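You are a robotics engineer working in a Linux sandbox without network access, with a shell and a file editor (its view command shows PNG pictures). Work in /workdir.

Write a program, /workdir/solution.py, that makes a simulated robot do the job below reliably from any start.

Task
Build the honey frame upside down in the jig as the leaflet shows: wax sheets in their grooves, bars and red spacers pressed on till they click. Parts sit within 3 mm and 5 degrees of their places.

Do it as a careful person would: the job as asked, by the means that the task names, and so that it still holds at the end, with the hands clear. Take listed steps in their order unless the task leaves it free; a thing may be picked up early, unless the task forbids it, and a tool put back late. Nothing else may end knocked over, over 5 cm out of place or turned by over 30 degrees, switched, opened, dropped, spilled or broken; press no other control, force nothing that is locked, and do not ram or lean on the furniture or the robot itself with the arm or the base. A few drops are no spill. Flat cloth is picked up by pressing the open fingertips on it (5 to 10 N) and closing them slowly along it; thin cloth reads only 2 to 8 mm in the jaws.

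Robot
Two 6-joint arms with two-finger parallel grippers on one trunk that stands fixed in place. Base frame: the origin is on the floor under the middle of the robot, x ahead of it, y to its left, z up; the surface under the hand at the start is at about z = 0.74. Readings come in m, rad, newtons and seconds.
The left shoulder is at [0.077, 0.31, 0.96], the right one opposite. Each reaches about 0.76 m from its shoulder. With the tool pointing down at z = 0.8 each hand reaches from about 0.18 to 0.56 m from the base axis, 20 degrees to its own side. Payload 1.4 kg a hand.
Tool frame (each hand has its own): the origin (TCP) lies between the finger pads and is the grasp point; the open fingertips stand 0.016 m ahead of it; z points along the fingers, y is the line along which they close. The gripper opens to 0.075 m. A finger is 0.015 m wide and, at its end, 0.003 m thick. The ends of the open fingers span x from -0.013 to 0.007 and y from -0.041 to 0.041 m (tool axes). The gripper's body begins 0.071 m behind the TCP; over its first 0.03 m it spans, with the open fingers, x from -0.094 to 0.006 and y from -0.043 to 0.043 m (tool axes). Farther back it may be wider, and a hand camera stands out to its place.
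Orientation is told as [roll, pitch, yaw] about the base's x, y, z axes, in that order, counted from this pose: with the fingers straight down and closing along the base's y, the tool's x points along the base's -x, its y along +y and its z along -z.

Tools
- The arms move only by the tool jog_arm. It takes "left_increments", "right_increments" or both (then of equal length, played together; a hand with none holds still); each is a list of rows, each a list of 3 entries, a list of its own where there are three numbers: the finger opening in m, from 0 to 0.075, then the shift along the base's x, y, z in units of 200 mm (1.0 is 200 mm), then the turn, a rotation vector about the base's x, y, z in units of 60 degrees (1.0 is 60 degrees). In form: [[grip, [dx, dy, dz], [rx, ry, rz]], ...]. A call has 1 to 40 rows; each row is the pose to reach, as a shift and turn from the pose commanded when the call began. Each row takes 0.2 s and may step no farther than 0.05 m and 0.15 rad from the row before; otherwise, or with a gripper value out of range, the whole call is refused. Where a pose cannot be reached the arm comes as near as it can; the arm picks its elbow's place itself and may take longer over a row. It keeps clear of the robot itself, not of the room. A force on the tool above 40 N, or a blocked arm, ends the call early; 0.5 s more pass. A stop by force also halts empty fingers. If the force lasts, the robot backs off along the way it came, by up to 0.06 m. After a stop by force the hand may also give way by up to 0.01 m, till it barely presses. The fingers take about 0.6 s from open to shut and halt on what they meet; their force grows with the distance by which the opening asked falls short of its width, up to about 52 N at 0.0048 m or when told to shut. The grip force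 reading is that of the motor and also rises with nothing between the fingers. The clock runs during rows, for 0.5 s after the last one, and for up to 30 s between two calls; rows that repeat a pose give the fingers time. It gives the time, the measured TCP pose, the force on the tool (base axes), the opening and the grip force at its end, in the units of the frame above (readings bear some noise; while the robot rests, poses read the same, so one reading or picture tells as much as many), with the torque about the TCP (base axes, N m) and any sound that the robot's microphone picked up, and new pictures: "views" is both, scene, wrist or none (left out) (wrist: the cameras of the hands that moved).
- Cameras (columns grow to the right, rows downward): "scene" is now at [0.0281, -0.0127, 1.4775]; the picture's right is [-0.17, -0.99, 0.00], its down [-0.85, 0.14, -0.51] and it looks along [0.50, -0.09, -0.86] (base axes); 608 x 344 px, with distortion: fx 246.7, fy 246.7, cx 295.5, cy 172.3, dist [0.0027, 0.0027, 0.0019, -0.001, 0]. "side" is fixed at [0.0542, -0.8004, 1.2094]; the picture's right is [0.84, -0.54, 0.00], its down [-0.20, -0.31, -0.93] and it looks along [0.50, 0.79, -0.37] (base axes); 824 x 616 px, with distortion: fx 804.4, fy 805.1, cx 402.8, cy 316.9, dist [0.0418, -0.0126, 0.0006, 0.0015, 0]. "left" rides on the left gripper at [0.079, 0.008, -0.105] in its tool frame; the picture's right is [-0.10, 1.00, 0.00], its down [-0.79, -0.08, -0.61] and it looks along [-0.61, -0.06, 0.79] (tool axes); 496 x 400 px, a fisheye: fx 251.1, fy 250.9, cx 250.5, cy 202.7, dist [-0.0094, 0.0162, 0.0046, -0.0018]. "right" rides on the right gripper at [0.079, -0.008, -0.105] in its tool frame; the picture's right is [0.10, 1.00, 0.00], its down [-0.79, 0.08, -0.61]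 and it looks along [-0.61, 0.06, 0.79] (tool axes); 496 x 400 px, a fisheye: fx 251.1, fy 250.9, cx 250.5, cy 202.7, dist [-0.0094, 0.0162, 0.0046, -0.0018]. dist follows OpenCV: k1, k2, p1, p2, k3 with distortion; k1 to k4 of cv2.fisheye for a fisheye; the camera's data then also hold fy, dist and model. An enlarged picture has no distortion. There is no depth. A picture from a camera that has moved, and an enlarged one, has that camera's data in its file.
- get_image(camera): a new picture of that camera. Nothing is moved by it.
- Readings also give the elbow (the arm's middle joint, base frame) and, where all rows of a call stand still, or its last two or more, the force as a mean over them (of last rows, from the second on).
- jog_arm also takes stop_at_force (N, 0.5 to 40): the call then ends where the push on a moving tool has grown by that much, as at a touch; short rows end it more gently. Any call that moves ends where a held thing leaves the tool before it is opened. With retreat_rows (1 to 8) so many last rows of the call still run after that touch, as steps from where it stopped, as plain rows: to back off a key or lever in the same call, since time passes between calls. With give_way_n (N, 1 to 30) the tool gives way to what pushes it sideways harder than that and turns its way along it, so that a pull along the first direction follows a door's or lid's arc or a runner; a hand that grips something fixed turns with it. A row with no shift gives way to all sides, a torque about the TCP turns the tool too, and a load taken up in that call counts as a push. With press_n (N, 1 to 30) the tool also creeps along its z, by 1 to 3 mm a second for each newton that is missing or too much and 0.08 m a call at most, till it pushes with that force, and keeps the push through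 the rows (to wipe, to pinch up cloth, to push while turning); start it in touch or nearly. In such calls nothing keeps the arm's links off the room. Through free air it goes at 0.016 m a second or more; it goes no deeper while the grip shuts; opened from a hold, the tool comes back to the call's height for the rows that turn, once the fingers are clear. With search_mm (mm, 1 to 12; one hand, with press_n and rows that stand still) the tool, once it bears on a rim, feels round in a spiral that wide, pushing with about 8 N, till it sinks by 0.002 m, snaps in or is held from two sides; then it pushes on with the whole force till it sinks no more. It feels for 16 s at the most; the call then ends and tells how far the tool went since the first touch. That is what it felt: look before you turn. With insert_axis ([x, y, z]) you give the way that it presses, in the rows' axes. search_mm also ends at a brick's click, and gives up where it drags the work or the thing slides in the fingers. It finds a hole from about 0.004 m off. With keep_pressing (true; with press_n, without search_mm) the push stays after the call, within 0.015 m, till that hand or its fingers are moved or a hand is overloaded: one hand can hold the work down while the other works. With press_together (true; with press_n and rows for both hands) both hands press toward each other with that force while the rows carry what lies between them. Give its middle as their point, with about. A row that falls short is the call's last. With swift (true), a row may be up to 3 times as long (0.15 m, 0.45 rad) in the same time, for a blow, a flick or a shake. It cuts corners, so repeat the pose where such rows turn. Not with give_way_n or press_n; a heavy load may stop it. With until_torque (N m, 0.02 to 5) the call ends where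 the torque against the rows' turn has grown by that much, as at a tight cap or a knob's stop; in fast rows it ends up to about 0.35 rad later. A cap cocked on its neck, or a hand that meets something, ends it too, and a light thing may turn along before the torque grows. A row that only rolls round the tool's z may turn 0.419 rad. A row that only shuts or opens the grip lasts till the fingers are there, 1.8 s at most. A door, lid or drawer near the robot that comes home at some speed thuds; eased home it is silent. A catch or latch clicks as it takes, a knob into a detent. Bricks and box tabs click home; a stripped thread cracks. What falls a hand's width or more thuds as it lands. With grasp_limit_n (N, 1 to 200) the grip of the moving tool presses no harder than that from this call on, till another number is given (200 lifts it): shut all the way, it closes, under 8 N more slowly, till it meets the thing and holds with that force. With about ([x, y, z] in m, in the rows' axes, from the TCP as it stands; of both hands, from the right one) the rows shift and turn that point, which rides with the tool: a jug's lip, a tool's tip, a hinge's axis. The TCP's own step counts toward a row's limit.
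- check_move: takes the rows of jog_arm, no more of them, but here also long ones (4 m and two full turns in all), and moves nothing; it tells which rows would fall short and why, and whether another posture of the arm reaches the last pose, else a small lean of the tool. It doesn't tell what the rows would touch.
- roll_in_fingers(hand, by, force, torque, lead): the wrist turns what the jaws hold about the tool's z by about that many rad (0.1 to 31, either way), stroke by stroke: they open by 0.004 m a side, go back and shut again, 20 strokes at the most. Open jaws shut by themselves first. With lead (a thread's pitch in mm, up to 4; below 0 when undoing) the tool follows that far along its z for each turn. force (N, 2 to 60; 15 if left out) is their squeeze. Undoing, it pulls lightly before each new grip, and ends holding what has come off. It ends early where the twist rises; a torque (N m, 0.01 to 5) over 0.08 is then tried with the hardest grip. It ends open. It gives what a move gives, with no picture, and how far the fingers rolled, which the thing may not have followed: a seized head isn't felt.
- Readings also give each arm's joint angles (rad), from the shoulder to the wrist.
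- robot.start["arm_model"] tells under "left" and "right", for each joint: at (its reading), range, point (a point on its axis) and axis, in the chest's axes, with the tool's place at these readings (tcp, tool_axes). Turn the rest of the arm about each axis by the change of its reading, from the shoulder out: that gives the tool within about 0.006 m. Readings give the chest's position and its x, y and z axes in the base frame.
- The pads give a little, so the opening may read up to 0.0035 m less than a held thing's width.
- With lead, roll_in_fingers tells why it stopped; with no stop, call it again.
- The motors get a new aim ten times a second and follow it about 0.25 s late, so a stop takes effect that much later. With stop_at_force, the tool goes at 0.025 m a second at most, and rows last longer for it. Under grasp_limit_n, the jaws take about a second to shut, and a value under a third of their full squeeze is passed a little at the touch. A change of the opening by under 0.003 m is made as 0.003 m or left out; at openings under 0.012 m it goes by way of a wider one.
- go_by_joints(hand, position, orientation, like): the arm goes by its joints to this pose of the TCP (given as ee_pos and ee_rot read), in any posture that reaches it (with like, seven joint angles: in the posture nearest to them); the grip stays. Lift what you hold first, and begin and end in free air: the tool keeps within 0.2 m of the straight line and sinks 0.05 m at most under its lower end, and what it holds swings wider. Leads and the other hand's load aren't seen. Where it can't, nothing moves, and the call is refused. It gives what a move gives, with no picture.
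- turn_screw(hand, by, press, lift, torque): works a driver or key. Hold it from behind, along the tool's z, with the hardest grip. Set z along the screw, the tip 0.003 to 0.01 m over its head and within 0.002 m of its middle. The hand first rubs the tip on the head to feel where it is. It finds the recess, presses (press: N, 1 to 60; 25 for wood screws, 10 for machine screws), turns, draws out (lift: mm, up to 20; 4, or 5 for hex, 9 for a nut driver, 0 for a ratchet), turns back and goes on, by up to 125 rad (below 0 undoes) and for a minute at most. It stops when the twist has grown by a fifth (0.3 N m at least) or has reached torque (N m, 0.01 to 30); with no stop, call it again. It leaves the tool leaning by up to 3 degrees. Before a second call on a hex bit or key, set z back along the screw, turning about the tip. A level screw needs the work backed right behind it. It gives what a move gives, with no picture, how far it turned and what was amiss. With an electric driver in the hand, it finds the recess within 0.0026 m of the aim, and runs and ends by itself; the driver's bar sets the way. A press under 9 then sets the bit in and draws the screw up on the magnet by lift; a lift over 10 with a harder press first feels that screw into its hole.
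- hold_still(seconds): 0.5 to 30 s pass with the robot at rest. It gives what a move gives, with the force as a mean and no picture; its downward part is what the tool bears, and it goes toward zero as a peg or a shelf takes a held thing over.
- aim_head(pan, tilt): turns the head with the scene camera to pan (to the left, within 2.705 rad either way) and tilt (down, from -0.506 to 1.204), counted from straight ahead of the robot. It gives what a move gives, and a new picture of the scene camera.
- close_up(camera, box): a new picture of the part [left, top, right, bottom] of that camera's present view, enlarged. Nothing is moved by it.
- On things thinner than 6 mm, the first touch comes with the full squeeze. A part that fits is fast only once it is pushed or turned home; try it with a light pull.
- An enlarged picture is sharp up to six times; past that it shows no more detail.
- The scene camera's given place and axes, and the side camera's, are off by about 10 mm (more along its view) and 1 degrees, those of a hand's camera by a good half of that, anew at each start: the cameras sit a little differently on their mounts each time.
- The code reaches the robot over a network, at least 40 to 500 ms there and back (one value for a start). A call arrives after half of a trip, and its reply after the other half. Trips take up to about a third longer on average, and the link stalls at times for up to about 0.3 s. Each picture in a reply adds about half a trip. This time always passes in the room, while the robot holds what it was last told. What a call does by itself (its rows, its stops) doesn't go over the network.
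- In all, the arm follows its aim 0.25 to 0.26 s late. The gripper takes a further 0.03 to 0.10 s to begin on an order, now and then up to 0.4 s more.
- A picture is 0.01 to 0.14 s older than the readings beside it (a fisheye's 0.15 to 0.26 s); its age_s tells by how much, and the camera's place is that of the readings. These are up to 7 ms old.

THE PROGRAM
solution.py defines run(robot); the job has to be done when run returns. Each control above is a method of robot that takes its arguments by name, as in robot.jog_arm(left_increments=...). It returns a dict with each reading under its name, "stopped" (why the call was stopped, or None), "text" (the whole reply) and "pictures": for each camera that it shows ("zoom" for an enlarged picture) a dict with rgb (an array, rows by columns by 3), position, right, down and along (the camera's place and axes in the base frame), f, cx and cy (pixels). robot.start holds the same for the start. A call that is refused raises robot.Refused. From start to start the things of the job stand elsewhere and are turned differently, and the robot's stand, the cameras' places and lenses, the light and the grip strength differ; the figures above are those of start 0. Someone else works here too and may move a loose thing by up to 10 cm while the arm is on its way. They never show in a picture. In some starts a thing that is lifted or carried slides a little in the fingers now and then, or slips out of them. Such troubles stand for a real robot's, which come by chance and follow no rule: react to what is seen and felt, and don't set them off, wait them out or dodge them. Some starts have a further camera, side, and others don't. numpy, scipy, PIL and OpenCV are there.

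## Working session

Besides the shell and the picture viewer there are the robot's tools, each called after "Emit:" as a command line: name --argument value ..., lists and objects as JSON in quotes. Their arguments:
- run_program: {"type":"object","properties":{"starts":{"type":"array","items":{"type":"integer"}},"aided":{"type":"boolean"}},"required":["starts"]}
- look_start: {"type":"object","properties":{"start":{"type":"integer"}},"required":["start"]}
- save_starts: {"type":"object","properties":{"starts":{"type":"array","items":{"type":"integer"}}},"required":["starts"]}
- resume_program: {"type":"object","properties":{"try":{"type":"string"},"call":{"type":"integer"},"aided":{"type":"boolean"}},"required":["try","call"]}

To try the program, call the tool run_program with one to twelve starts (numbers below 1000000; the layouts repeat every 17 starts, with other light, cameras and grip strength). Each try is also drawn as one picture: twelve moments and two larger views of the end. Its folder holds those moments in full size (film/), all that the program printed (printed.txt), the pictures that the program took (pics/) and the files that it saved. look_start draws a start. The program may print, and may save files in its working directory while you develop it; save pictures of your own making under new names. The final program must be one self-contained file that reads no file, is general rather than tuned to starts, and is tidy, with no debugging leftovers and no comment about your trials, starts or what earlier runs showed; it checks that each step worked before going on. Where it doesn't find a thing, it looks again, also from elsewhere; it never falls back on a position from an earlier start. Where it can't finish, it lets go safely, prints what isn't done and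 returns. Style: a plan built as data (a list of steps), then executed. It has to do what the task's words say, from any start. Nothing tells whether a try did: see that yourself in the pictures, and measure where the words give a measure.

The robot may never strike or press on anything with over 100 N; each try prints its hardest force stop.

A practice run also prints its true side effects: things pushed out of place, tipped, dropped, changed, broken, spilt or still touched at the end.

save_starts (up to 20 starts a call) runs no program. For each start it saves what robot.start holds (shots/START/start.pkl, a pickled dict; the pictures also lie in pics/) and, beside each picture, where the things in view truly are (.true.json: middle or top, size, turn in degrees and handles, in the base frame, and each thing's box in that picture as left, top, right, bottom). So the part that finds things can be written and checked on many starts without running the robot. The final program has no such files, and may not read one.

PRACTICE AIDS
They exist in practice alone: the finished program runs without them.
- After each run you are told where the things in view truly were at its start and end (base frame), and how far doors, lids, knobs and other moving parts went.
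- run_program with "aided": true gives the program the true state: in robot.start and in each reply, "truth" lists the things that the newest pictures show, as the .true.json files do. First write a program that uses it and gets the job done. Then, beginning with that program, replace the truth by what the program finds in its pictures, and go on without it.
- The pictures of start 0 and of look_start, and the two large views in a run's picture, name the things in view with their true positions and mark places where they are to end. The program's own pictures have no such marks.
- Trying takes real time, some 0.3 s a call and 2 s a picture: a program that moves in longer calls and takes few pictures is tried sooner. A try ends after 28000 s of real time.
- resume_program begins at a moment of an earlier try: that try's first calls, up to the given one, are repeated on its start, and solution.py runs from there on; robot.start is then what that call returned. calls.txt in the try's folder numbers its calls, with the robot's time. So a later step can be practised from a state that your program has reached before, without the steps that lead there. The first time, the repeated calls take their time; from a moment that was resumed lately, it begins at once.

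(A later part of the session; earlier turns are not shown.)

```bash
cd /workdir; cat src/d_kin.py src/e_room.py src/f_arm.py src/g_find.py
```

```text
# ---------------------------------------------------------------- the arms' geometry

DOWN = np.diag([-1.0, 1.0, -1.0])
UPPER_ARM, FOREARM, WRIST_LINK, WRIST_TO_TCP = 0.264, vec(0.245, 0, 0.06), 0.074, vec(0.044, 0, 0.166)
LIMITS = np.array([(-2.5, 2.5), (-1.53, 2.05), (-1.53, 1.48), (-3.1, -0.04), (-1.53, 1.53), (-2.05, 2.05)])
STRAIGHT = -np.arctan2(FOREARM[0], FOREARM[2])


def chain(side, q):
    """The tool's pose at joint angles q, with a point on each joint's axis and that axis."""
    hub = vec(0.06, 0.3 * side, 0.96)
    R1 = turn(Z * q[0])
    R2, R3, R4 = (R1 @ turn(Y * angle) for angle in np.cumsum(q[1:4]))
    R5 = R4 @ turn(X * q[4])
    R = R5 @ turn(Z * q[5]) @ DOWN
    shoulder = hub + R1[:, 0] * 0.02
    elbow = shoulder + R2[:, 2] * UPPER_ARM
    knuckle = elbow + R3 @ FOREARM
    wrist = knuckle - R4[:, 2] * WRIST_LINK
    return (pose(wrist + R @ WRIST_TO_TCP, R), np.array([hub, shoulder, elbow, knuckle, wrist, wrist]),
            np.array([Z, R1[:, 1], R1[:, 1], R1[:, 1], R4[:, 0], R5[:, 2]]))


def jacobian(side, q, point=None):
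    T, points, axes = chain(side, q)
    return np.c_[np.cross(axes, (T[:3, 3] if point is None else point) - points), axes].T


def joints_for(side, T):
    """Joint angles for tool poses; out of reach the arm is straight."""
    R = T[..., :3, :3]
    x, y, z = np.moveaxis(T[..., :3, 3] - R @ WRIST_TO_TCP - vec(0.06, 0.3 * side, 0.96), -1, 0)
    swing = np.arctan2(y, x)
    R, c, s = R @ DOWN, np.cos(swing)[..., None], np.sin(swing)[..., None]
    radial, lateral = c * R[..., 0, :] + s * R[..., 1, :], c * R[..., 1, :] - s * R[..., 0, :]
    pitch = np.arctan2(radial[..., 2], R[..., 2, 2])
    out = np.hypot(x, y) - 0.02 + WRIST_LINK * np.sin(pitch)
    up = z + WRIST_LINK * np.cos(pitch)
    fore = np.linalg.norm(FOREARM)
    cosine = (out ** 2 + up ** 2 - UPPER_ARM ** 2 - fore ** 2) / (2 * UPPER_ARM * fore)
    bend = np.arccos(np.clip(cosine, -1, 1))
    lift = np.arctan2(out, up) - np.arctan2(fore * np.sin(bend), UPPER_ARM + fore * np.cos(bend))
    elbow = STRAIGHT + bend
    return np.stack([swing, lift, elbow, pitch - lift - elbow, np.arcsin(np.clip(-lateral[..., 2], -1, 1)),
                     np.arctan2(lateral[..., 0], lateral[..., 1])], -1)


def slack(q):
    """How far (rad) the tightest joint stays from its end; 0.05 m of reach to spare counts like 0.2 rad."""
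    bend = q[..., 2] - STRAIGHT
    return np.min([np.minimum(q - LIMITS[:, 0], LIMITS[:, 1] - q).min(-1), 2.012 - 2 * np.cos(bend / 2), bend - 0.1], 0)


# ---------------------------------------------------------------- keeping clear

def finger_points():
    """Points on the faces of the finger on the tool's +y side."""
    points = []
    for z in (16, 11, 5, -2, -11, -20, -29, -38, -47, -55, -62):
        back, front, inner, outer = (np.interp(-z, -FINGER_SECTIONS[:, 0], column) for column in FINGER_SECTIONS.T[1:])
        points += [(x, y, z) for x in np.linspace(back, front, int((front - back) / 10) + 2) for y in (inner, outer)]
    return np.array(points) * MM


FINGER_POINTS = finger_points()
HAND_BALLS = np.array([(x, y, -80, 17) for x in (-80, -62, -44, -26, -8) for y in (-32, -11, 11, 32)]
                      + [(-44, 0, z, 39) for z in (-115, -140, -165)]
                      + [(x, 0, -120, 10) for x in (0, 12, 24, 36, 48, 60)]
                      + [(88 + x, y, -117 + z, 11) for x, z in ((1.4, 9.8), (9.8, -1.4), (-1.4, -9.8), (-9.8, 1.4))
                         for y in (-16, 0, 16)]) * MM


def hand_balls(T, opening, grace=0.0):
    """The hand as rows of x, y, z and radius; grace lifts the fingers, which may be close to what is under them."""
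    finger = FINGER_POINTS + Y * opening / 2
    fingers = apply(T, np.vstack([finger, finger * (1, -1, 1)])) + Z * grace
    return np.vstack([np.c_[fingers, np.zeros(len(fingers))], np.c_[apply(T, HAND_BALLS[:, :3]), HAND_BALLS[:, 3]]])


def link_balls(side, q):
    """The links as balls; the first five are the shoulder and the upper arm."""
    _, shoulder, elbow, knuckle, wrist, _ = chain(side, q)[1]
    points = np.vstack([np.linspace(shoulder, elbow, 5), np.linspace(elbow, knuckle, 7)[1:], wrist])
    return np.c_[points, vec(60, 55, 55, 55, 65, 55, 50, 45, 45, 45, 45, 42) * MM]


def apart(a, b):
    return (cdist(a[:, :3], b[:, :3]) - a[:, 3:] - b[:, 3]).min()


class Room:
    """Boxes and balls to keep clear of, above the table."""

    def __init__(self, bodies, balls=None):
        boxes = [(body.T, low, high) for body in bodies for low, high in body.boxes]
        self.axes = np.array([T[:3, :3] for T, _, _ in boxes])
        self.middles = np.array([apply(T, (low + high) / 2) for T, low, high in boxes])
        self.halves = np.array([(high - low) / 2 for _, low, high in boxes])
        self.balls = balls

    def distances(self, points, which=slice(None)):
        out = np.abs((points[None] - self.middles[which, None]) @ self.axes[which]) - self.halves[which, None]
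        return np.sqrt((np.maximum(out, 0) ** 2).sum(2)) + np.minimum(out.max(2), 0)

    def clearance(self, balls, enough=0.04, floor=TABLE_Z):
        """The least distance of the balls from anything, up to enough."""
        points, radii = balls[:, :3], balls[:, 3]
        least = min(enough, (points[:, 2] - radii).min() - floor)
        middle = (points.min(0) + points.max(0)) / 2
        reach = (np.linalg.norm(points - middle, axis=1) + radii).max() + enough
        near = np.flatnonzero(self.distances(middle[None])[:, 0] < reach)
        if len(near):
            least = min(least, (self.distances(points, near) - radii).min())
        if self.balls is not None:
            near = self.balls[np.linalg.norm(self.balls[:, :3] - middle, axis=1) - self.balls[:, 3] < reach]
            if len(near):
                least = min(least, apart(balls, near))
        return least


# ---------------------------------------------------------------- cameras and arms

class Trouble(Exception):
    """Something did not go as planned."""


class Blocked(Trouble):
    """A move was ended early."""


def joints_made(reply):
    """How many joints were heard to click home in a call, less those heard to come apart."""
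    sounds = " ".join(line for line in reply["text"].splitlines() if line.startswith("heard"))
    return sounds.count("snap") + sounds.count("click") - sounds.count("pop")


class Sighted:
    """A camera whose true pose follows from errors that are learnt from its pictures."""

    def __init__(self, robot, name, sizes):
        self.robot, self.name = robot, name
        self.errors, self.cover = np.zeros(len(sizes)), np.diag(sizes ** 2)
        self.whole = View(robot.start["pictures"][name])
        self.lens = np.eye(4)

    def mount(self, errors):
        raise NotImplementedError

    def carried(self):
        return []

    def eye(self):
        return self.mount(self.errors) @ self.lens

    def close_up(self, spot, span):
        """An enlarged picture of all within span of spot, or None if spot is out of view."""
        self.whole.T = self.eye()
        (uv,), (inside,) = self.whole.project(spot)
        if not inside:
            return None
        half = np.clip(span / np.linalg.norm(spot - self.whole.T[:3, 3]) * self.whole.f[0], 30, 170)
        uv = np.clip(uv, half, self.whole.size - half)
        return self.enlarged(np.r_[uv - half, uv + half])

    def enlarged(self, frame):
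        reply = self.robot.close_up(camera=self.name, box=[round(float(v), 1) for v in frame])
        return View(reply["pictures"]["zoom"], self.eye())

    def slopes(self):
        T = self.mount(self.errors)
        return np.array([gap(T, self.mount(self.errors + e)) for e in np.eye(len(self.errors)) * 1e-5]).T * 1e5

    def freedom(self, views, mm=0.3):
        """How the camera may be off, if it has strayed by some mm since it was last fitted."""
        B, cover = self.slopes(), self.cover.copy()
        cover[-6:, -6:] += np.diag(doubt(mm, 0.14 * mm) ** 2)
        freedom = Freedom(views + self.carried(), self.mount(self.errors)[:3, 3], np.linalg.cholesky(B @ cover @ B.T))
        freedom.cover = cover
        return freedom

    def learn(self, freedom):
        """Takes over the pose that a fit has found."""
        B, before = self.slopes(), freedom.basis @ freedom.basis.T
        gain = freedom.cover @ B.T @ np.linalg.inv(before)
        found = freedom.motion @ self.mount(self.errors)
        for _ in range(3):
            self.errors = self.errors + gain @ gap(self.mount(self.errors), found)
        self.cover = freedom.cover - 0.97 * gain @ (before - freedom.spread) @ gain.T


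class Head(Sighted):
    def __init__(self, robot):
        super().__init__(robot, "scene", doubt(11, 1.1))

    def aim(self, pan, tilt):
        reply = self.robot.aim_head(pan=pan, tilt=tilt)
        self.whole = View(reply["pictures"]["scene"])
        return reply

    def mount(self, errors):
        return self.whole.told @ screw(errors, np.zeros(3))


ARM_ERRORS = np.r_[vec(1.2, 1.5, 1.5, 2.5, 2, 3.5) * DEG,     # of the joints' zeros
                   doubt((12, 12, 2), (0.2, 0.2, 1.2)),       # of the shoulder's place beside the jig
                   doubt(1, 0.4),                             # of the gripper on the wrist
                   doubt(1.5, 0.25)]                          # of the present posture alone
STIFFNESS = vec(80, 80, 80, 11, 11, 11)
FRICTION = vec(3.5, 14, 6, 4, 6.5, 6) * 1e-3
TREMOR = vec(11, 26, 17, 16, 16, 16) * 1e-3
WIDE_OPEN = 0.075


class Arm(Sighted):
    """One arm. Joint angles are meant as the motors read them, poses as they truly are."""

    def __init__(self, robot, name, side):
        super().__init__(robot, name, ARM_ERRORS)
        self.side = side
        self.fingers = {k: Body("finger", FINGERS[k]) for k in BOTH}
        self.palm = Body("palm", PALM + LENS)
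        self.links = [Body("link", [box((-r, r), (-r, r), (-r, 260 + r), "mask")]) for r in (60, 48)]
        self.held, self.grip, self.clasp, self.clicks = None, None, 0.0, 0
        self.q = self.aim = joints_for(side, self.told(robot.start))
        self.strain, self.rests = np.zeros(6), 0
        self.lens = inverse(self.told(robot.start)) @ self.whole.told
        self.read(robot.start)
        self.opening = min(self.width, WIDE_OPEN)

    def told(self, reply):
        turned = Rotation.from_euler("xyz", reply[self.name + "_ee_rot"]).as_matrix()
        return pose(reply[self.name + "_ee_pos"], turned @ DOWN)

    def read(self, reply):
        q = joints_for(self.side, self.told(reply))
        kept = np.r_[np.ones(18), np.full(6, np.exp(-np.linalg.norm(q - self.q) / 0.8))]
        self.errors = self.errors * kept
        self.cover = self.cover * np.outer(kept, kept) + np.diag((1 - kept ** 2) * ARM_ERRORS ** 2)
        self.q, self.width = q, reply[self.name + "_gripper_width"]
        self.force = vec(*reply.get(self.name + "_mean force", reply[self.name + "_wrist_force"]))
        self.arrange()

    def tool(self, q, errors=None):
        errors = self.errors if errors is None else errors
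        shoulder, wrist = self.ends(errors)
        return shoulder @ chain(self.side, q + errors[:6])[0] @ wrist

    def ends(self, errors):
        return screw(errors[6:12], vec(0.06, 0.3 * self.side, 0.96)), screw(errors[12:18] + errors[18:], np.zeros(3))

    def joints(self, T):
        shoulder, wrist = self.ends(self.errors)
        return joints_for(self.side, inverse(shoulder) @ T @ inverse(wrist)) - self.errors[:6]

    def mount(self, errors):
        return self.tool(self.q, errors)

    def carried(self):
        return [*self.fingers.values(), self.palm] + [self.held] * (self.held is not None)

    def learn(self, freedom):
        super().learn(freedom)
        if self.held:
            self.grip = inverse(self.tool(self.q)) @ self.held.T
        self.arrange()

    def arrange(self):
        """Puts the models of the hand, the links and what is held where the arm now is."""
        self.T = self.palm.T = self.tool(self.q)
        for k, finger in self.fingers.items():
            finger.T = self.T @ pose(Y * k * self.width / 2)
        _, points, axes = chain(self.side, self.q)
        for link, start, end in zip(self.links, points[1:], points[2:]):
            along = unit(end - start)
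            link.T = pose(start, np.c_[np.cross(axes[1], along), axes[1], along])
        if self.held:
            self.held.T = self.T @ self.grip

    def clearance(self, room, q, opening=None, laden=False, enough=0.04, grace=0.0):
        """How far the arm stays from the room and from its own shoulder; if laden, with what it holds."""
        T, links = self.tool(q), link_balls(self.side, q + self.errors[:6])
        groups = [hand_balls(T, max(self.width, self.opening) if opening is None else opening, grace)]
        if laden and self.held:
            groups.append(self.held.balls(T @ self.grip))
        return min(min(room.clearance(g, enough) for g in groups + [links[4:]]), min(apart(g, links[:5]) for g in groups))

    def bulk(self):
        return np.vstack([hand_balls(self.T, self.width), link_balls(self.side, self.q + self.errors[:6])])

    def holding(self):
        return self.opening == 0 and self.width > max(0.5 * MM, self.clasp - 6 * MM)

    def miss(self, T, height=0.3):
        """How far the hand, or the foot of what it holds, is from where it would be at pose T; height counts less."""
        points = apply(self.grip, self.held.feet) if self.held else np.zeros((1, 3))
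        return np.linalg.norm((apply(self.T, points) - apply(T, points)) * (1, 1, height), axis=1).max()

    def send(self, aims, **options):
        """Plays joint aims, one a row."""
        aims = list(np.clip(aims, *LIMITS.T))
        while aims:
            start, rows, last = chain(self.side, self.aim)[0], [], np.zeros(6)
            while aims and len(rows) < 40 and np.linalg.norm(last[3:]) < 2:
                step = gap(start, chain(self.side, aims[0])[0])
                if np.linalg.norm((step - last)[:3]) > 0.048 or np.linalg.norm((step - last)[3:]) > 0.145:
                    aims.insert(0, (self.aim + aims[0]) / 2)
                    continue
                rows.append([float(self.opening), (step[:3] / 0.2).tolist(), (step[3:] / (60 * DEG)).tolist()])
                self.aim, last = aims.pop(0), step
            reply = self.robot.jog_arm(**{self.name + "_increments": rows}, **options)
            self.read(reply)
            self.clicks += joints_made(reply)
            if reply["stopped"]:
                self.aim, self.strain, self.rests = self.q, np.zeros(6), 0
                raise Blocked(f"the {self.name} arm was stopped: {reply['stopped']}")
            if "out of reach" in reply["text"]:
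                self.rests = 0
                if np.any(np.abs(self.q + self.strain - self.aim) > 3 * TREMOR):
                    self.aim = self.q + self.strain

    def set_opening(self, opening, **options):
        self.opening = opening
        self.send([self.aim] * 3, **options)

    def travel(self, postures, pace=1.0):
        """Goes through free air by way of the postures."""
        aims, start, self.strain = [], self.aim, np.zeros(6)
        for end in postures:
            size = np.abs(end - start) * (1.6, 1.6, 1.3, 1, 1, 1)
            count = int(np.linalg.norm(size) / (0.1 * pace)) + 2
            aims += [start + (end - start) * (0.5 - 0.5 * np.cos(np.pi * k / count)) for k in range(1, count + 1)]
            start = end
        self.send(aims)

    def steady(self, T, tolerance=1.2 * MM, tries=3, height=0.3):
        """Comes to rest at a near pose; a fading tremor frees the joints from their friction.

        Where they come to rest tells, on average, what aim the motors really have.
        """
        q, self.strain = self.joints(T), np.zeros(6)
        for _ in range(tries):
            self.send([q + TREMOR * (-1) ** k * max(1 - k / 14, 0) for k in range(15)])
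            self.rests += 1
            self.aim = self.aim + (self.q - self.aim) / (self.rests + 0.2)
            if self.miss(T, height) < tolerance:
                break

    def withdraw(self, shift):
        """Moves straight off by at least that shift; where the arm falls short, it aims farther."""
        goal = aim = shifted(self.T, shift)
        for _ in range(3):
            self.slide(aim, 0.025, tremor=0.6, linger=3)
            aim = shifted(aim, (goal - self.T)[:3, 3])
            if (goal - self.T)[:3, 3] @ unit(shift) < 5 * MM or slack(self.joints(aim)) < 0:
                break

    def give(self, force, point):
        """How far beyond a point the tool has to aim to push there with that force."""
        J = jacobian(self.side, self.q + self.errors[:6], point)[:3]
        return np.linalg.norm(J @ (J.T @ force / STIFFNESS))

    def slide(self, T, speed=0.02, tremor=0.0, force=(0, 0, 0), point=None, linger=2, **options):
        """Goes in a straight line and adds a force at point, which the soft joints make by aiming beyond it."""
        way = gap(self.T, T)
        count = int(max(np.linalg.norm(way[:3]), 0.15 * np.linalg.norm(way[3:])) / (0.2 * speed)) + 2
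        path = self.joints(np.array([between(self.T, T, k / count) for k in range(count + 1)]))
        if slack(path[1:]).min() < -0.02:
            raise Trouble(f"the {self.name} arm cannot go straight there")
        before, self.strain = self.strain, jacobian(self.side, path[-1] + self.errors[:6], point)[:3].T @ force / STIFFNESS
        linger += int(np.abs(self.strain - before).max() / 0.03)
        drag = FRICTION * np.tanh(np.diff(path, axis=0) * count / 0.008) * (1 - 0.5 * min(tremor, 1))
        aims = np.pad(path[1:] + drag, ((0, linger), (0, 0)), mode="edge")
        left = np.arange(len(aims))[::-1, None]
        aims += self.strain + (before - self.strain) * np.maximum(left - 2, 0) / max(len(aims) - 2, 1)
        self.send(aims + tremor * TREMOR * (-1) ** left * np.minimum(left / 3, 1), **options)


# ---------------------------------------------------------------- finding things on the table

CELL = 3 * MM
GRID = np.stack(np.meshgrid(np.arange(0.2, 0.9, CELL), np.arange(-0.66, 0.66, CELL), indexing="ij"), -1)


class Overhead:
    """What a view shows of the level plane at height z, leaving out what known bodies hide."""

    def __init__(self, view, z, bodies):
        points = np.dstack([GRID, np.full(GRID.shape[:2], z)]).reshape(-1, 3)
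        uv, inside = view.project(points)
        rays = unit(points - view.T[:3, 3])
        bare = np.isin(cast(view.T[:3, 3], rays, bodies)[1], (MATERIALS.index("table"), UNKNOWN))
        self.seen = (inside & bare).reshape(GRID.shape[:2])
        self.tints = tint(view.colours(uv.reshape(GRID.shape)))
        usual = self.seen & (GRID[..., 0] < 0.7) & (np.abs(GRID[..., 1]) < 0.5)
        if usual.any():
            self.tints -= np.median(self.tints[usual], axis=0)

    def likeness(self, material):
        off = (self.tints - LOOKS[material]) / (0.35, 0.12 + 0.2 * LOOKS[material][1], 0.13)
        return (np.exp(-0.5 * (off ** 2).sum(2)) * self.seen).astype(np.float32)

    def bare(self, points):
        """Whether nothing but table is seen under the points."""
        cells = tuple(np.clip(np.rint((points[:, :2] - GRID[0, 0]) / CELL).astype(int), 0, np.array(GRID.shape[:2]) - 1).T)
        return np.mean(self.seen[cells] & (self.likeness("table")[cells] < 0.1)) < 0.2

    def patches(self, material, width, length, yaws, count):
        """The likeliest places (x, y, yaw) of an oblong of that material, its length along y at yaw 0."""
        likeness = self.likeness(material)
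        half = int((np.hypot(width, length) / 2 + 0.02) / CELL)
        a, b = np.mgrid[-half:half + 1, -half:half + 1] * CELL
        scores = []
        for yaw in yaws:
            out = np.maximum(np.abs(a * np.cos(yaw) + b * np.sin(yaw)) - width / 2,
                             np.abs(b * np.cos(yaw) - a * np.sin(yaw)) - length / 2)
            inner, rim = out < 0, (out > CELL) & (out < 4 * CELL)
            scores.append(cv2.filter2D(likeness, -1, (inner / inner.sum() - rim / rim.sum()).astype(np.float32),
                                       borderType=cv2.BORDER_CONSTANT))
        best, yaw_at = np.max(scores, 0), np.asarray(yaws)[np.argmax(scores, 0)]
        found = []
        while len(found) < count and best.max() > 0.08:
            k = np.unravel_index(best.argmax(), best.shape)
            found.append((*GRID[k], yaw_at[k]))
            a, b = np.moveaxis(GRID - GRID[k], -1, 0)
            c, s = np.cos(yaw_at[k]), np.sin(yaw_at[k])
            best[(np.abs(a * c + b * s) < width) & (np.abs(b * c - a * s) < 0.6 * length + 0.01)] = 0
        return found

    def backdrop(self):
        """Slabs that lean back from the feet of whatever stands at the far side, such as the leaflet."""
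        other = (self.seen & (self.likeness("table") < 0.25) & (GRID[..., 0] > 0.62)).astype(np.uint8)
        solid = cv2.morphologyEx(other, cv2.MORPH_OPEN, np.ones((17, 17), np.uint8))
        slabs = []
        for k in range(0, solid.shape[1] - 10, 10):
            rows = np.flatnonzero(solid[:, k:k + 10].any(1))
            if len(rows):
                slabs.append(Body("backdrop", [box((0, 100), (0, 30), (-50, 290), "unknown")],
                                  pose((*GRID[rows[0], k], TABLE_Z), turn(Y * 15 * DEG))))
        return slabs
```

```bash
cd /workdir; cat src/h_cell.py src/i_hold.py
```

```text
# ---------------------------------------------------------------- the workplace as the robot knows it

TRUNK = Body("trunk", [box((-200, 60), (-190, 190), (0, 900), "unknown")], pose(Z * TABLE_Z))
WALL = [box((-400, 600), (625, 700), (0, 900), "unknown")]
FOUND = 0.2    # the least agreement with a picture at which a thing counts as seen
UNSEEN = Body("unseen", [box((220, 900), (-700, 700), (0, 160), "unknown")], pose(Z * TABLE_Z))


def aimed(spot, azimuths, tilts, rolls, distance):
    """Tool poses that point at spot from that distance, leaning from straight down (all angles in degrees)."""
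    turns = Rotation.from_euler("ZYZ", [(a, -t, r - a) for a in azimuths for t in tilts for r in rolls], degrees=True)
    poses = np.tile(pose(spot), (len(turns), 1, 1))
    poses[:, :3, :3] = turns.as_matrix() @ DOWN
    return poses @ pose(-Z * distance)


class Cell:
    """Knows where things are, looks at them, and moves the arms between them."""

    def __init__(self, robot):
        self.robot = robot
        self.head = Head(robot)
        self.arms = [Arm(robot, "left", 1), Arm(robot, "right", -1)]
        self.bench, self.table, self.backdrop, self.parts = None, None, [UNSEEN], []

    def other(self, arm):
        return self.arms[arm is self.arms[0]]

    def bodies(self):
        hands = [body for arm in self.arms for body in (*arm.fingers.values(), arm.palm, *arm.links)]
        return [self.bench] * (self.bench is not None) + self.parts + hands

    def room(self, arm, without=(), alone=False):
        """All that the arm has to keep clear of; if alone, the other arm is taken to give way unless it holds a part."""
        other, parts = self.other(arm), [part for part in self.parts if part is not arm.held and part not in without]
        return Room([TRUNK] + [self.bench] * (self.bench is not None) + self.backdrop + parts,
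                    None if alone and not other.held else other.bulk() + (0, 0, 0, 0.008 if other.held else 0.02))

    def holder(self, part):
        return next((arm for arm in self.arms if arm.held is part), None)

    # ------------------------------------------------------------ moving

    def passable(self, arm, room, a, b, ends, margin):
        """Whether the way from posture a to b keeps clear; near the route's ends it may be as tight as they are."""
        length, done = np.abs(b - a) @ vec(0.55, 0.55, 0.45, 0.3, 0.25, 0.22) + 1e-9, 0.0
        while done < length:
            q = a + (b - a) * done / length
            p = arm.tool(q)[:3, 3]
            need = min([margin] + [least - 3 * MM + 0.12 * np.linalg.norm(p - end) for end, least in ends])
            free = arm.clearance(room, q, laden=True, enough=0.08)
            if free < need:
                return False
            done += max(2 * (free - need), 0.015)
        return True

    def route(self, arm, goal, margin=0.022):
        """Postures by way of which the arm gets to the goal clear of everything."""
        room = self.room(arm)
        nodes = [arm.q, goal]
        ends = [(arm.tool(q)[:3, 3], arm.clearance(room, q, laden=True)) for q in nodes]
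        for q in nodes[:2]:
            T = arm.tool(q)
            nodes += [arm.joints(shifted(T, shift)) for far in (0.04, 0.08, 0.14, 0.2)
                      for shift in (Z * far, -T[:3, 2] * far, (Z - X) * far * 0.7)]
        for part in DICE.random(50):
            q = nodes[0] + (goal - nodes[0]) * part + DICE.normal(size=6) * 0.25
            nodes.append(q - DICE.random() * vec(0, 0.7, 0.3, 0, 0, 0))
        nodes = np.array(nodes[:2] + [q for q in nodes[2:] if slack(q) > 0.03
                                      and arm.clearance(room, q, laden=True) > min(margin, *(e[1] for e in ends))])
        costs, proven = cdist(nodes, nodes, w=(3, 3, 2, 1, 1, 0.5)) + 0.15, set()
        for _ in range(250):
            before = dijkstra(costs, indices=1, return_predecessors=True)[1]
            way = [0]
            while before[way[-1]] >= 0:
                way.append(before[way[-1]])
            if way[-1] != 1:
                break
            for i, j in zip(way, way[1:]):
                if (i, j) not in proven and not self.passable(arm, room, nodes[i], nodes[j], ends, margin):
                    costs[i, j] = costs[j, i] = 0
                    break
                proven.add((i, j))
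            else:
                return nodes[way[1:]]
        return None

    def go(self, arm, T):
        """Takes the tool to pose T."""
        if slack(arm.joints(T)) < 0:
            raise Trouble(f"the {arm.name} arm cannot reach there")
        self.assume(arm, arm.joints(T))

    def assume(self, arm, goal):
        """Takes the arm to a posture; the other arm makes way if need be."""
        other, rooms = self.other(arm), [self.room(arm, alone=alone) for alone in (False, True)]
        hindered = np.subtract(*(arm.clearance(room, goal, laden=True) for room in rooms)) < 0
        way = None if hindered else self.route(arm, goal)
        if way is None and not self.parked(other) and not other.held:
            retreat = self.route(other, self.rest(other))
            if retreat is not None:
                other.travel(retreat)
        for margin in (0.022, 0.022, 0.012):
            way = self.route(arm, goal, margin) if way is None else way
        if way is None:
            raise Trouble(f"no clear way for the {arm.name} arm")
        arm.travel(way, 0.7 if arm.held else 1.0)

    @staticmethod
    def rest(arm):
        return joints_for(arm.side, pose((0.24, 0.42 * arm.side, 1.0), turn(Z * 0.6 * arm.side) @ DOWN))

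    def parked(self, arm):
        return np.abs(arm.q - self.rest(arm)).max() < 0.1

    def park(self, arm):
        if not self.parked(arm):
            self.assume(arm, self.rest(arm))

    # ------------------------------------------------------------ looking

    def look(self, shots, doubts):
        """Fits the cameras and the doubted parts to the shots (camera, view); gives the parts that were found."""
        shots = [(camera, view) for camera, view in shots if view]
        for camera, view in shots:
            view.T = camera.eye()
        views, bodies, before = [view for _, view in shots], self.bodies(), [part.T for part in doubts]
        known = [self.bench] + [part for part in self.parts if part not in doubts and not self.holder(part)]
        cameras, adrift, parts = {}, [], {}
        for camera in dict.fromkeys([camera for camera, _ in shots] + [arm for arm in self.arms if arm.held]):
            own = [view for taker, view in shots if taker is camera]
            if sum(len(group.uv) for group in edge_groups(own, known, bodies, 7.0)) > 25:
                choices = ([camera.freedom(own, mm)] for mm in (0.3, 3, 7))
                score, (cameras[camera],) = best_fit(own, known, bodies, choices, matched, 0.55)
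                if score > 0.35:
                    continue
                cameras[camera].undo()
            cameras[camera] = camera.freedom(own, 1.0)
            adrift += [cameras[camera]] * bool(own)
        for part, basis in doubts.items():
            choices = ([Freedom([part], part.middle(), basis * wider)] + adrift for wider in (1, 1.7, 3))
            parts[part] = best_fit(views, [part], bodies, choices, lambda groups: agreement(groups, part), 0.55)[1][0]
        marks = [body for body in known if body is self.bench or body.seated]
        groups = fit(views, marks + list(parts), bodies, [*cameras.values(), *parts.values()], wide=False)
        found = [part for part in doubts if agreement(groups, part) > FOUND]
        if len(found) < len(doubts):
            for part, T in zip(doubts, before):
                part.T = T
            for arm in self.arms:
                arm.arrange()
            return self.look(shots, {part: doubts[part] for part in found}) if found else []
        for camera, freedom in cameras.items():
            camera.learn(freedom)
        return found

    def doubt_about(self, part, mm):
        """How a part may be off, give or take some mm: what rests on the table or in a rack does not rise or tip."""
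        if part.seated:
            return doubt(1, 0.5)
        return doubt(mm, 0.6 * mm) if apply(part.T, part.rim)[:, 2].min() > TABLE_Z + 0.015 else part.kind.loose(mm)

    def watch(self, part, cameras, basis):
        """Looks at a part and fits its pose; tells whether it is there."""
        shots = [(camera, camera.close_up(part.middle(), max(0.085, 1.3 * part.radius))) for camera in cameras]
        return bool(self.look(shots, {part: basis}))

    def sees(self, eye, points, ignoring=()):
        """The share of the points that nothing hides from eye."""
        offsets = np.atleast_2d(points) - eye
        far = cast(eye, unit(offsets), [body for body in self.bodies() if body not in ignoring])[0]
        return np.mean(far > np.linalg.norm(offsets, axis=1) - 6 * MM)

    def vantage(self, arm, points, distance, facing=None):
        """A tool pose from which the arm's camera sees the points well, or None; it looks along facing if it can."""
        poses = np.vstack([aimed(np.mean(points, 0), range(-120, 121, 20), (25, 45, 60, 75), range(-120, 121, 30), far)
                           for far in (distance, distance + 0.06)])
        qs = arm.joints(poses)
        sights = unit(np.mean(points, 0) - (poses @ arm.lens)[:, :3, 3])
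        costs = 0.05 * np.linalg.norm(qs - arm.q, axis=1) + np.arange(len(qs)) // (len(qs) // 2) * 0.15
        costs += DICE.random(len(qs)) * 0.1 + (0 if facing is None else 1 - np.abs(sights @ facing))
        room, own, best = self.room(arm), [*arm.carried(), *arm.links], (np.inf, None)
        for k in sorted(np.flatnonzero(slack(qs) > 0.08), key=lambda k: costs[k])[:400]:
            if costs[k] >= best[0]:
                break
            if arm.clearance(room, qs[k]) > 0.03:
                hidden = 1 - self.sees((poses[k] @ arm.lens)[:3, 3], points, own)
                best = min(best, (costs[k] + 1.5 * hidden, poses[k]), key=lambda option: option[0])
        return best[1]

    # ------------------------------------------------------------ getting to know the place

    def find_lens(self, arm):
        """Works out how the hand's camera sits from how it sees the fingers."""
        shots, groups = [], []
        for opening in (WIDE_OPEN, 0.02):
            arm.set_opening(opening)
            hand = [Body(body.name, body.pieces, body.T) for body in arm.carried()]
            shots.append((arm.enlarged((110, 120, 390, 400)), hand))
        freedom = Freedom([view for view, _ in shots], arm.eye()[:3, 3], turned(arm.T, doubt((6, 4, 7), 0.5)))
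        for reach, widths in ((70, (4, 3)), (10, (2.5, 1.5)), (7, (1.2, 0.9, 0.8))):
            groups = [group for view, hand in shots for group in edge_groups([view], hand[:2], hand)]
            for group in groups:
                group.measure(reach)
            if reach > 10:
                search(groups, [freedom], reach)
            settle(groups, [freedom], widths)
        arm.lens = inverse(arm.T) @ freedom.motion @ arm.eye()
        return groups

    def table_view(self):
        """The head's picture of the whole work area."""
        self.head.whole.T = self.head.eye()
        uv = self.head.whole.project([(x, y, TABLE_Z) for x, y in ((0.26, -0.5), (0.26, 0.5), (0.85, -0.5), (0.85, 0.5))])[0]
        return self.head.enlarged(np.clip(np.r_[uv.min(0) - 8, uv.max(0) + 8], 0, np.tile(self.head.whole.size, 2)))

    def find_bench(self, view):
        """Finds the jig; the racks stand beside it with their parts."""
        for x, y, yaw in Overhead(view, TABLE_Z + 0.015, self.bodies()).patches("jig", 0.07, 0.464, np.arange(-45, 45, 3) * DEG, 3):
            bench = Body("bench", BENCH, pose((x, y, TABLE_Z), turn(Z * yaw)), compact=False)
            parts = [Part(kind, bench.T @ T) for kind, T in RACKED]
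            view.T = self.head.eye()
            stand = Freedom([bench, *parts], bench.T[:3, 3], doubt((8, 8, 0), (0, 0, 2)))
            camera = self.head.freedom([view])
            groups = fit([view], [bench, *parts], [bench, *parts] + self.bodies(), [stand, camera])
            if agreement(groups, bench) > FOUND:
                self.head.learn(camera)
                self.bench, self.parts = bench, parts
                return groups
        raise Trouble("the jig is not to be seen")

    def find(self, kind, view):
        """The loose part of that kind that best explains something new in the head's view, or None."""
        bodies, (low, high) = self.bodies(), Part(kind, np.eye(4)).bounds
        width, length, height = high - low
        overhead, best = Overhead(view, TABLE_Z + 0.6 * height, bodies), (0.3, None)
        yaws = np.arange(-90, 90, 2 if length > 0.1 else 10) * DEG
        for x, y, yaw in overhead.patches(kind.pieces[0].material, width + 0.2 * height, length, yaws, 3):
            if best[0] > 0.6 or x > 0.78 or abs(y - self.bench.T[1, 3]) > 0.6:
                continue
            near = self.head.close_up(vec(x, y, TABLE_Z), 0.3 * length + 0.03)
            for rise in (0, 0.01)[:1 + (kind is BOTTOM)]:
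                spot = vec(x, y, TABLE_Z)
                part = Part(kind, pose(spot + (view.T[:3, 3] - spot) * rise / (view.T[2, 3] - TABLE_Z), turn(Z * yaw)))
                groups = fit([near], [part], bodies + [part], [Freedom([part], part.middle(), kind.loose(5))])
                best = max(best, (agreement(groups, part), part), key=lambda option: option[0])
        return best[1]

    def survey(self):
        for arm in self.arms:
            self.go(arm, pose((0.29, 0.39 * arm.side, 0.98), turn(Z * 0.3 * arm.side) @ turn(Y * 0.15) @ DOWN))
            self.find_lens(arm)
            self.park(arm)
        self.head.aim(0.0, 0.92)
        view = self.table_view()
        self.find_bench(view)
        for kind in (TOP, BOTTOM, RED, RED):
            part = self.find(kind, view)
            self.parts += [part] * (part is not None)
        self.table = Overhead(view, TABLE_Z, self.bodies())
        self.backdrop = self.table.backdrop() + [Body("wall", WALL, self.bench.T)]
        for arm in self.arms:
            for y, facing in ((0.05, None), (0.2, unit(vec(1, arm.side, -1)))):
                spot = apply(self.bench.T, (0.04, y * arm.side, 0.02))
                self.go(arm, self.vantage(arm, [spot], 0.2, facing))
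                bars = {part: part.kind.loose(2) for part in self.parts if part.kind in (TOP, BOTTOM)}
                self.look([(arm, arm.close_up(spot, 0.2))], bars)
            self.park(arm)


# ---------------------------------------------------------------- choosing how to hold a part

@dataclass(eq=False)
class Berth:
    """A pose in which a part lies or is to lie, and how high it has to be lifted to be free there."""
    T: np.ndarray
    entry: float
    final: bool = False
    aloft: bool = False          # it goes from one hand to the other here
    taker: np.ndarray = None     # the room which that other hand needs


@dataclass(eq=False)
class Hold:
    arm: Arm
    tool: np.ndarray     # the tool's pose in the part's frame
    width: float
    cost: float


PAD = 0.01       # how far ahead of the tool's origin a part is gripped
DETOUR = 1.1     # the price of changing the hold on the way


class Holds:
    """Many ways to hold a part that lies at T, as tool poses in its frame, with a width and a price for each.

    The pads may meet it askew; once lifted it lies flat against them, and the tool has the settled pose.
    """

    def __init__(self, part, T, skewed=True):
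        up, options = T[2, :3], []
        skews = [(0, 0)] + skewed * {RED: [(twist, 0) for twist in both_ways(10, 20)], SIDE: [], WAX: []}.get(
            part.kind, [(0, skew) for skew in both_ways(6, 11, 15, 18, 21, 24, 27)])
        angles = np.array([(*skew, lean) for skew in skews for lean in range(-95, 96, 5)]) * DEG
        for (point, axis, width), sign in itertools.product(part.kind.holds, BOTH):
            if abs(axis @ up) > 0.5:
                continue
            close = sign * axis
            down = unit(close * (close @ up) - up)
            tools, settled = np.tile(pose(vec(*point) * MM), (2, len(angles), 1, 1))
            for poses, turns in ((tools, angles), (settled, angles * Z)):
                poses[:, :3, :3] = np.c_[np.cross(close, down), close, down] @ Rotation.from_euler("ZXY", turns).as_matrix()
            tips = np.array([(x, y * (width / 2 + 2), 16 - PAD / MM, 1000) for x in (-4.1, 7) for y in BOTH]) * MM
            rise = np.maximum(TABLE_Z + 1.5 * MM - ((T @ tools)[:, 2] @ tips.T).min(1), 0)[:, None] * up
            tools[:, :3, 3] += rise
            settled[:, :3, 3] += rise
            options.append((tools @ pose(-Z * PAD), settled @ pose(-Z * PAD), np.full(len(angles), width * MM),
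                            1.5 * np.abs(angles[:, :2]).sum(1) + 12 * angles[:, 1] ** 4 + 0.1 * angles[:, 2] ** 2))
        self.tools, self.settled, self.widths, self.prices = map(np.concatenate, zip(*options))
        self.pads = (self.tools @ (0, 0, PAD, 1))[:, :3]

    def reach(self, arm, source, berth):
        """For each hold, the price of reaching it at the source and at the berth."""
        return (tightness(arm, source.T @ self.tools, source),
                np.min([tightness(arm, berth.T @ twin @ self.settled, berth) for twin in TWINS], axis=0))


def holds_between(part, source, berth):
    if source.aloft:
        holds = Holds(part, berth.T, skewed=False)
        holds.prices += 4 * (part.bounds[1][2] - holds.pads[:, 2])
    else:
        holds = Holds(part, source.T)
    holds.prices += 2 * np.linalg.norm(np.cross(holds.pads - part.centre, source.T[2, :3]), axis=1)
    return holds


def tightness(arm, T, berth):
    """The price of tool poses for being near the joints' ends, in a berth and above it; fine work needs more room."""
    least = np.minimum(slack(arm.joints(T)), slack(arm.joints(shifted(T, Z * (berth.entry + 0.012)))))
    lack = np.maximum((0.27 if berth.final or berth.aloft else 0.17) - least, 0)
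    return np.where(least < 0.03, np.inf, 16 * lack ** 2 + 6 * np.maximum(lack - 0.11, 0))


def nearness(free):
    return np.inf if free < 4 * MM else 60 * max(0.009 - free, 0)


def crowding(arm, room, T, opening):
    """The price of a tool pose for being near things."""
    return nearness(arm.clearance(room, arm.joints(T), opening, enough=0.02, grace=8 * MM))


def leverage(arm, T, point):
    """The price of the lever that an upright force at point has on the soft wrist joints."""
    return 2 * np.linalg.norm(jacobian(arm.side, arm.joints(T), point)[2, 3:])


def letting_go(arm, room, part, tool, width, berth):
    """The price of the best way to bring a part so held into a berth, and the pose in which it is then let go."""
    best = np.inf, None
    for twin in TWINS:
        end = berth.T @ twin
        price = tightness(arm, end @ tool, berth)
        price += leverage(arm, end @ tool, end[:3, 3]) * bool(berth.final and part.kind.presses)
        if berth.taker is not None and price < best[0]:
            price += nearness(apart(hand_balls(end @ tool, width + 0.014), berth.taker) - 0.012)
        for short in np.arange(0, 0.071 if part.kind is WAX and berth.final else 0.001, 0.01):
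            if price + 8 * short < best[0]:
                cost = price + 8 * short + crowding(arm, room, shifted(end @ tool, Z * short), width + 0.012)
                best = min(best, (cost, shifted(end, Z * short)), key=lambda option: option[0])
    return best


def cheapest(cell, arms, part, T, holds, bounds, sequel, limit=np.inf):
    """The hold on a part at T that costs least with what follows.

    bounds(arm) gives the cost of reaching each hold, and one that its sequel cannot beat.
    """
    itself, best = Room([Body("part", part.pieces)]), None
    for arm in arms:
        room, (first, least) = cell.room(arm, without=[part], alone=True), bounds(arm)
        first = first + holds.prices
        for k in np.argsort(first + least)[:800]:
            tool, width = holds.tools[k], holds.widths[k]
            if first[k] + least[k] >= limit:
                break
            if itself.clearance(np.c_[apply(tool, HAND_BALLS[:, :3]), HAND_BALLS[:, 3]], floor=-np.inf) < 0.012:
                continue
            cost = first[k] + crowding(arm, room, T @ tool, width + 0.022)
            cost += sequel(arm, holds.settled[k], width) if cost + least[k] < limit else np.inf
            if cost < limit:
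                best, limit = Hold(arm, tool, width, cost), cost
    return best


def hold_to_carry(cell, arms, part, source, berth, limit=np.inf):
    """The best hold by which one of the arms takes the part from the source (None: its hand) to the berth, or None."""
    rooms = {arm: cell.room(arm, without=[part], alone=True) for arm in arms}
    for room in rooms.values():
        room.balls = None

    def sequel(arm, tool, width):
        return letting_go(arm, rooms[arm], part, tool, width, berth)[0]

    if source is None:
        arm = cell.holder(part)
        cost = sequel(arm, inverse(arm.grip), arm.width) if arm in arms else np.inf
        return Hold(arm, inverse(arm.grip), arm.width, cost) if cost < limit else None
    holds = holds_between(part, source, berth)
    return cheapest(cell, arms, part, source.T, holds, lambda arm: holds.reach(arm, source, berth), sequel, limit)


def hold_to_press(cell, part, point):
    """The best hold by which to push a point of the part down, or None."""
    holds, seat = Holds(part, part.T, skewed=False), Berth(part.T, 0.01, final=True)
    holds.prices += 12 * np.linalg.norm((holds.pads - point)[:, :2], axis=1)
    return cheapest(cell, cell.arms, part, part.T, holds,
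                    lambda arm: (tightness(arm, part.T @ holds.tools, seat), np.zeros(len(holds.tools))),
                    lambda arm, tool, width: leverage(arm, part.T @ tool, apply(part.T, point)))


def where_it_lies(cell, part):
    room = Room([cell.bench] + [other for other in cell.parts if other is not part])
    free = (rise for rise in np.arange(0.008, 0.14, 0.004) if room.clearance(part.balls(shifted(part.T, Z * rise))) > 3 * MM)
    return Berth(part.T, next(free, 0.14))


def stops_for(cell, part):
    """Berths on the free table in front of the jig, and in the air above it."""
    room, stops = Room([cell.bench] + [other for other in cell.parts if other is not part]), []
    for x, y, yaw in itertools.product((-90, -130), range(-300, 301, 60), {RED: range(0, 180, 30), TOP: (0,), BOTTOM: (0,)}.get(part.kind, ())):
        T = cell.bench.T @ place(x, y, 0) @ pose(R=turn(Z * yaw * DEG))
        if room.clearance(part.balls(T), floor=-np.inf) > 0.035 and cell.table.bare(apply(T, part.rim)):
            stops.append(Berth(T, 0.004))
    attitudes = [turn(Z * yaw * DEG) @ turn(lean * 30 * DEG) for yaw in range(0, 180, 45)
                 for lean in (0 * X, *both_ways(X, Y))] * (part.kind in (SIDE, WAX))
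    for middle, R in itertools.product([vec(0.34, y, z) for y in (-0.07, 0, 0.07) for z in (0.87, 0.93)], attitudes):
        T = pose(middle - R @ part.centre, R)
        if room.clearance(part.balls(T)) > 0.03:
            stops.append(Berth(T, 0.0, aloft=True))
    return stops


def least_costs(cell, part, source, berth):
    """For each arm, a cost that no hold from source to berth can beat."""
    if source is None:
        return np.array([0 if arm.held is part else np.inf for arm in cell.arms])
    holds = holds_between(part, source, berth)
    return np.array([(holds.prices + sum(holds.reach(arm, source, berth))).min() for arm in cell.arms])


def next_leg(cell, part, source, seat):
    """Where to take the part next on its way to its seat, and by which hold; it changes hands between if that helps."""
    hold = hold_to_carry(cell, cell.arms, part, source, seat)
    best, limit, relays = (seat, hold), hold.cost - DETOUR if hold else 6.0, []
    for stop in stops_for(cell, part) if limit > 0 else ():
        first, onward = least_costs(cell, part, source, stop), least_costs(cell, part, stop, seat)
        relays += [(first[i] + onward[j], first[i], stop, cell.arms[i], cell.arms[j])
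                   for i, j in itertools.product((0, 1), (0, 1)) if i != j or not stop.aloft]
    for least, least_first, stop, giver, taker in sorted(relays, key=lambda option: option[0]):
        if least >= limit:
            break
        onward = hold_to_carry(cell, [taker], part, stop, seat, limit - least_first)
        if onward and stop.aloft:
            stop = Berth(stop.T, 0.0, aloft=True, taker=hand_balls(stop.T @ onward.tool, onward.width + 0.022))
        first = onward and hold_to_carry(cell, [giver], part, source, stop, limit - onward.cost)
        if first:
            best, limit = (stop, first), first.cost + onward.cost - 0.15
    if best[1] is None:
        raise Trouble(f"no hand can bring the {part.name} to its place")
    return best
```

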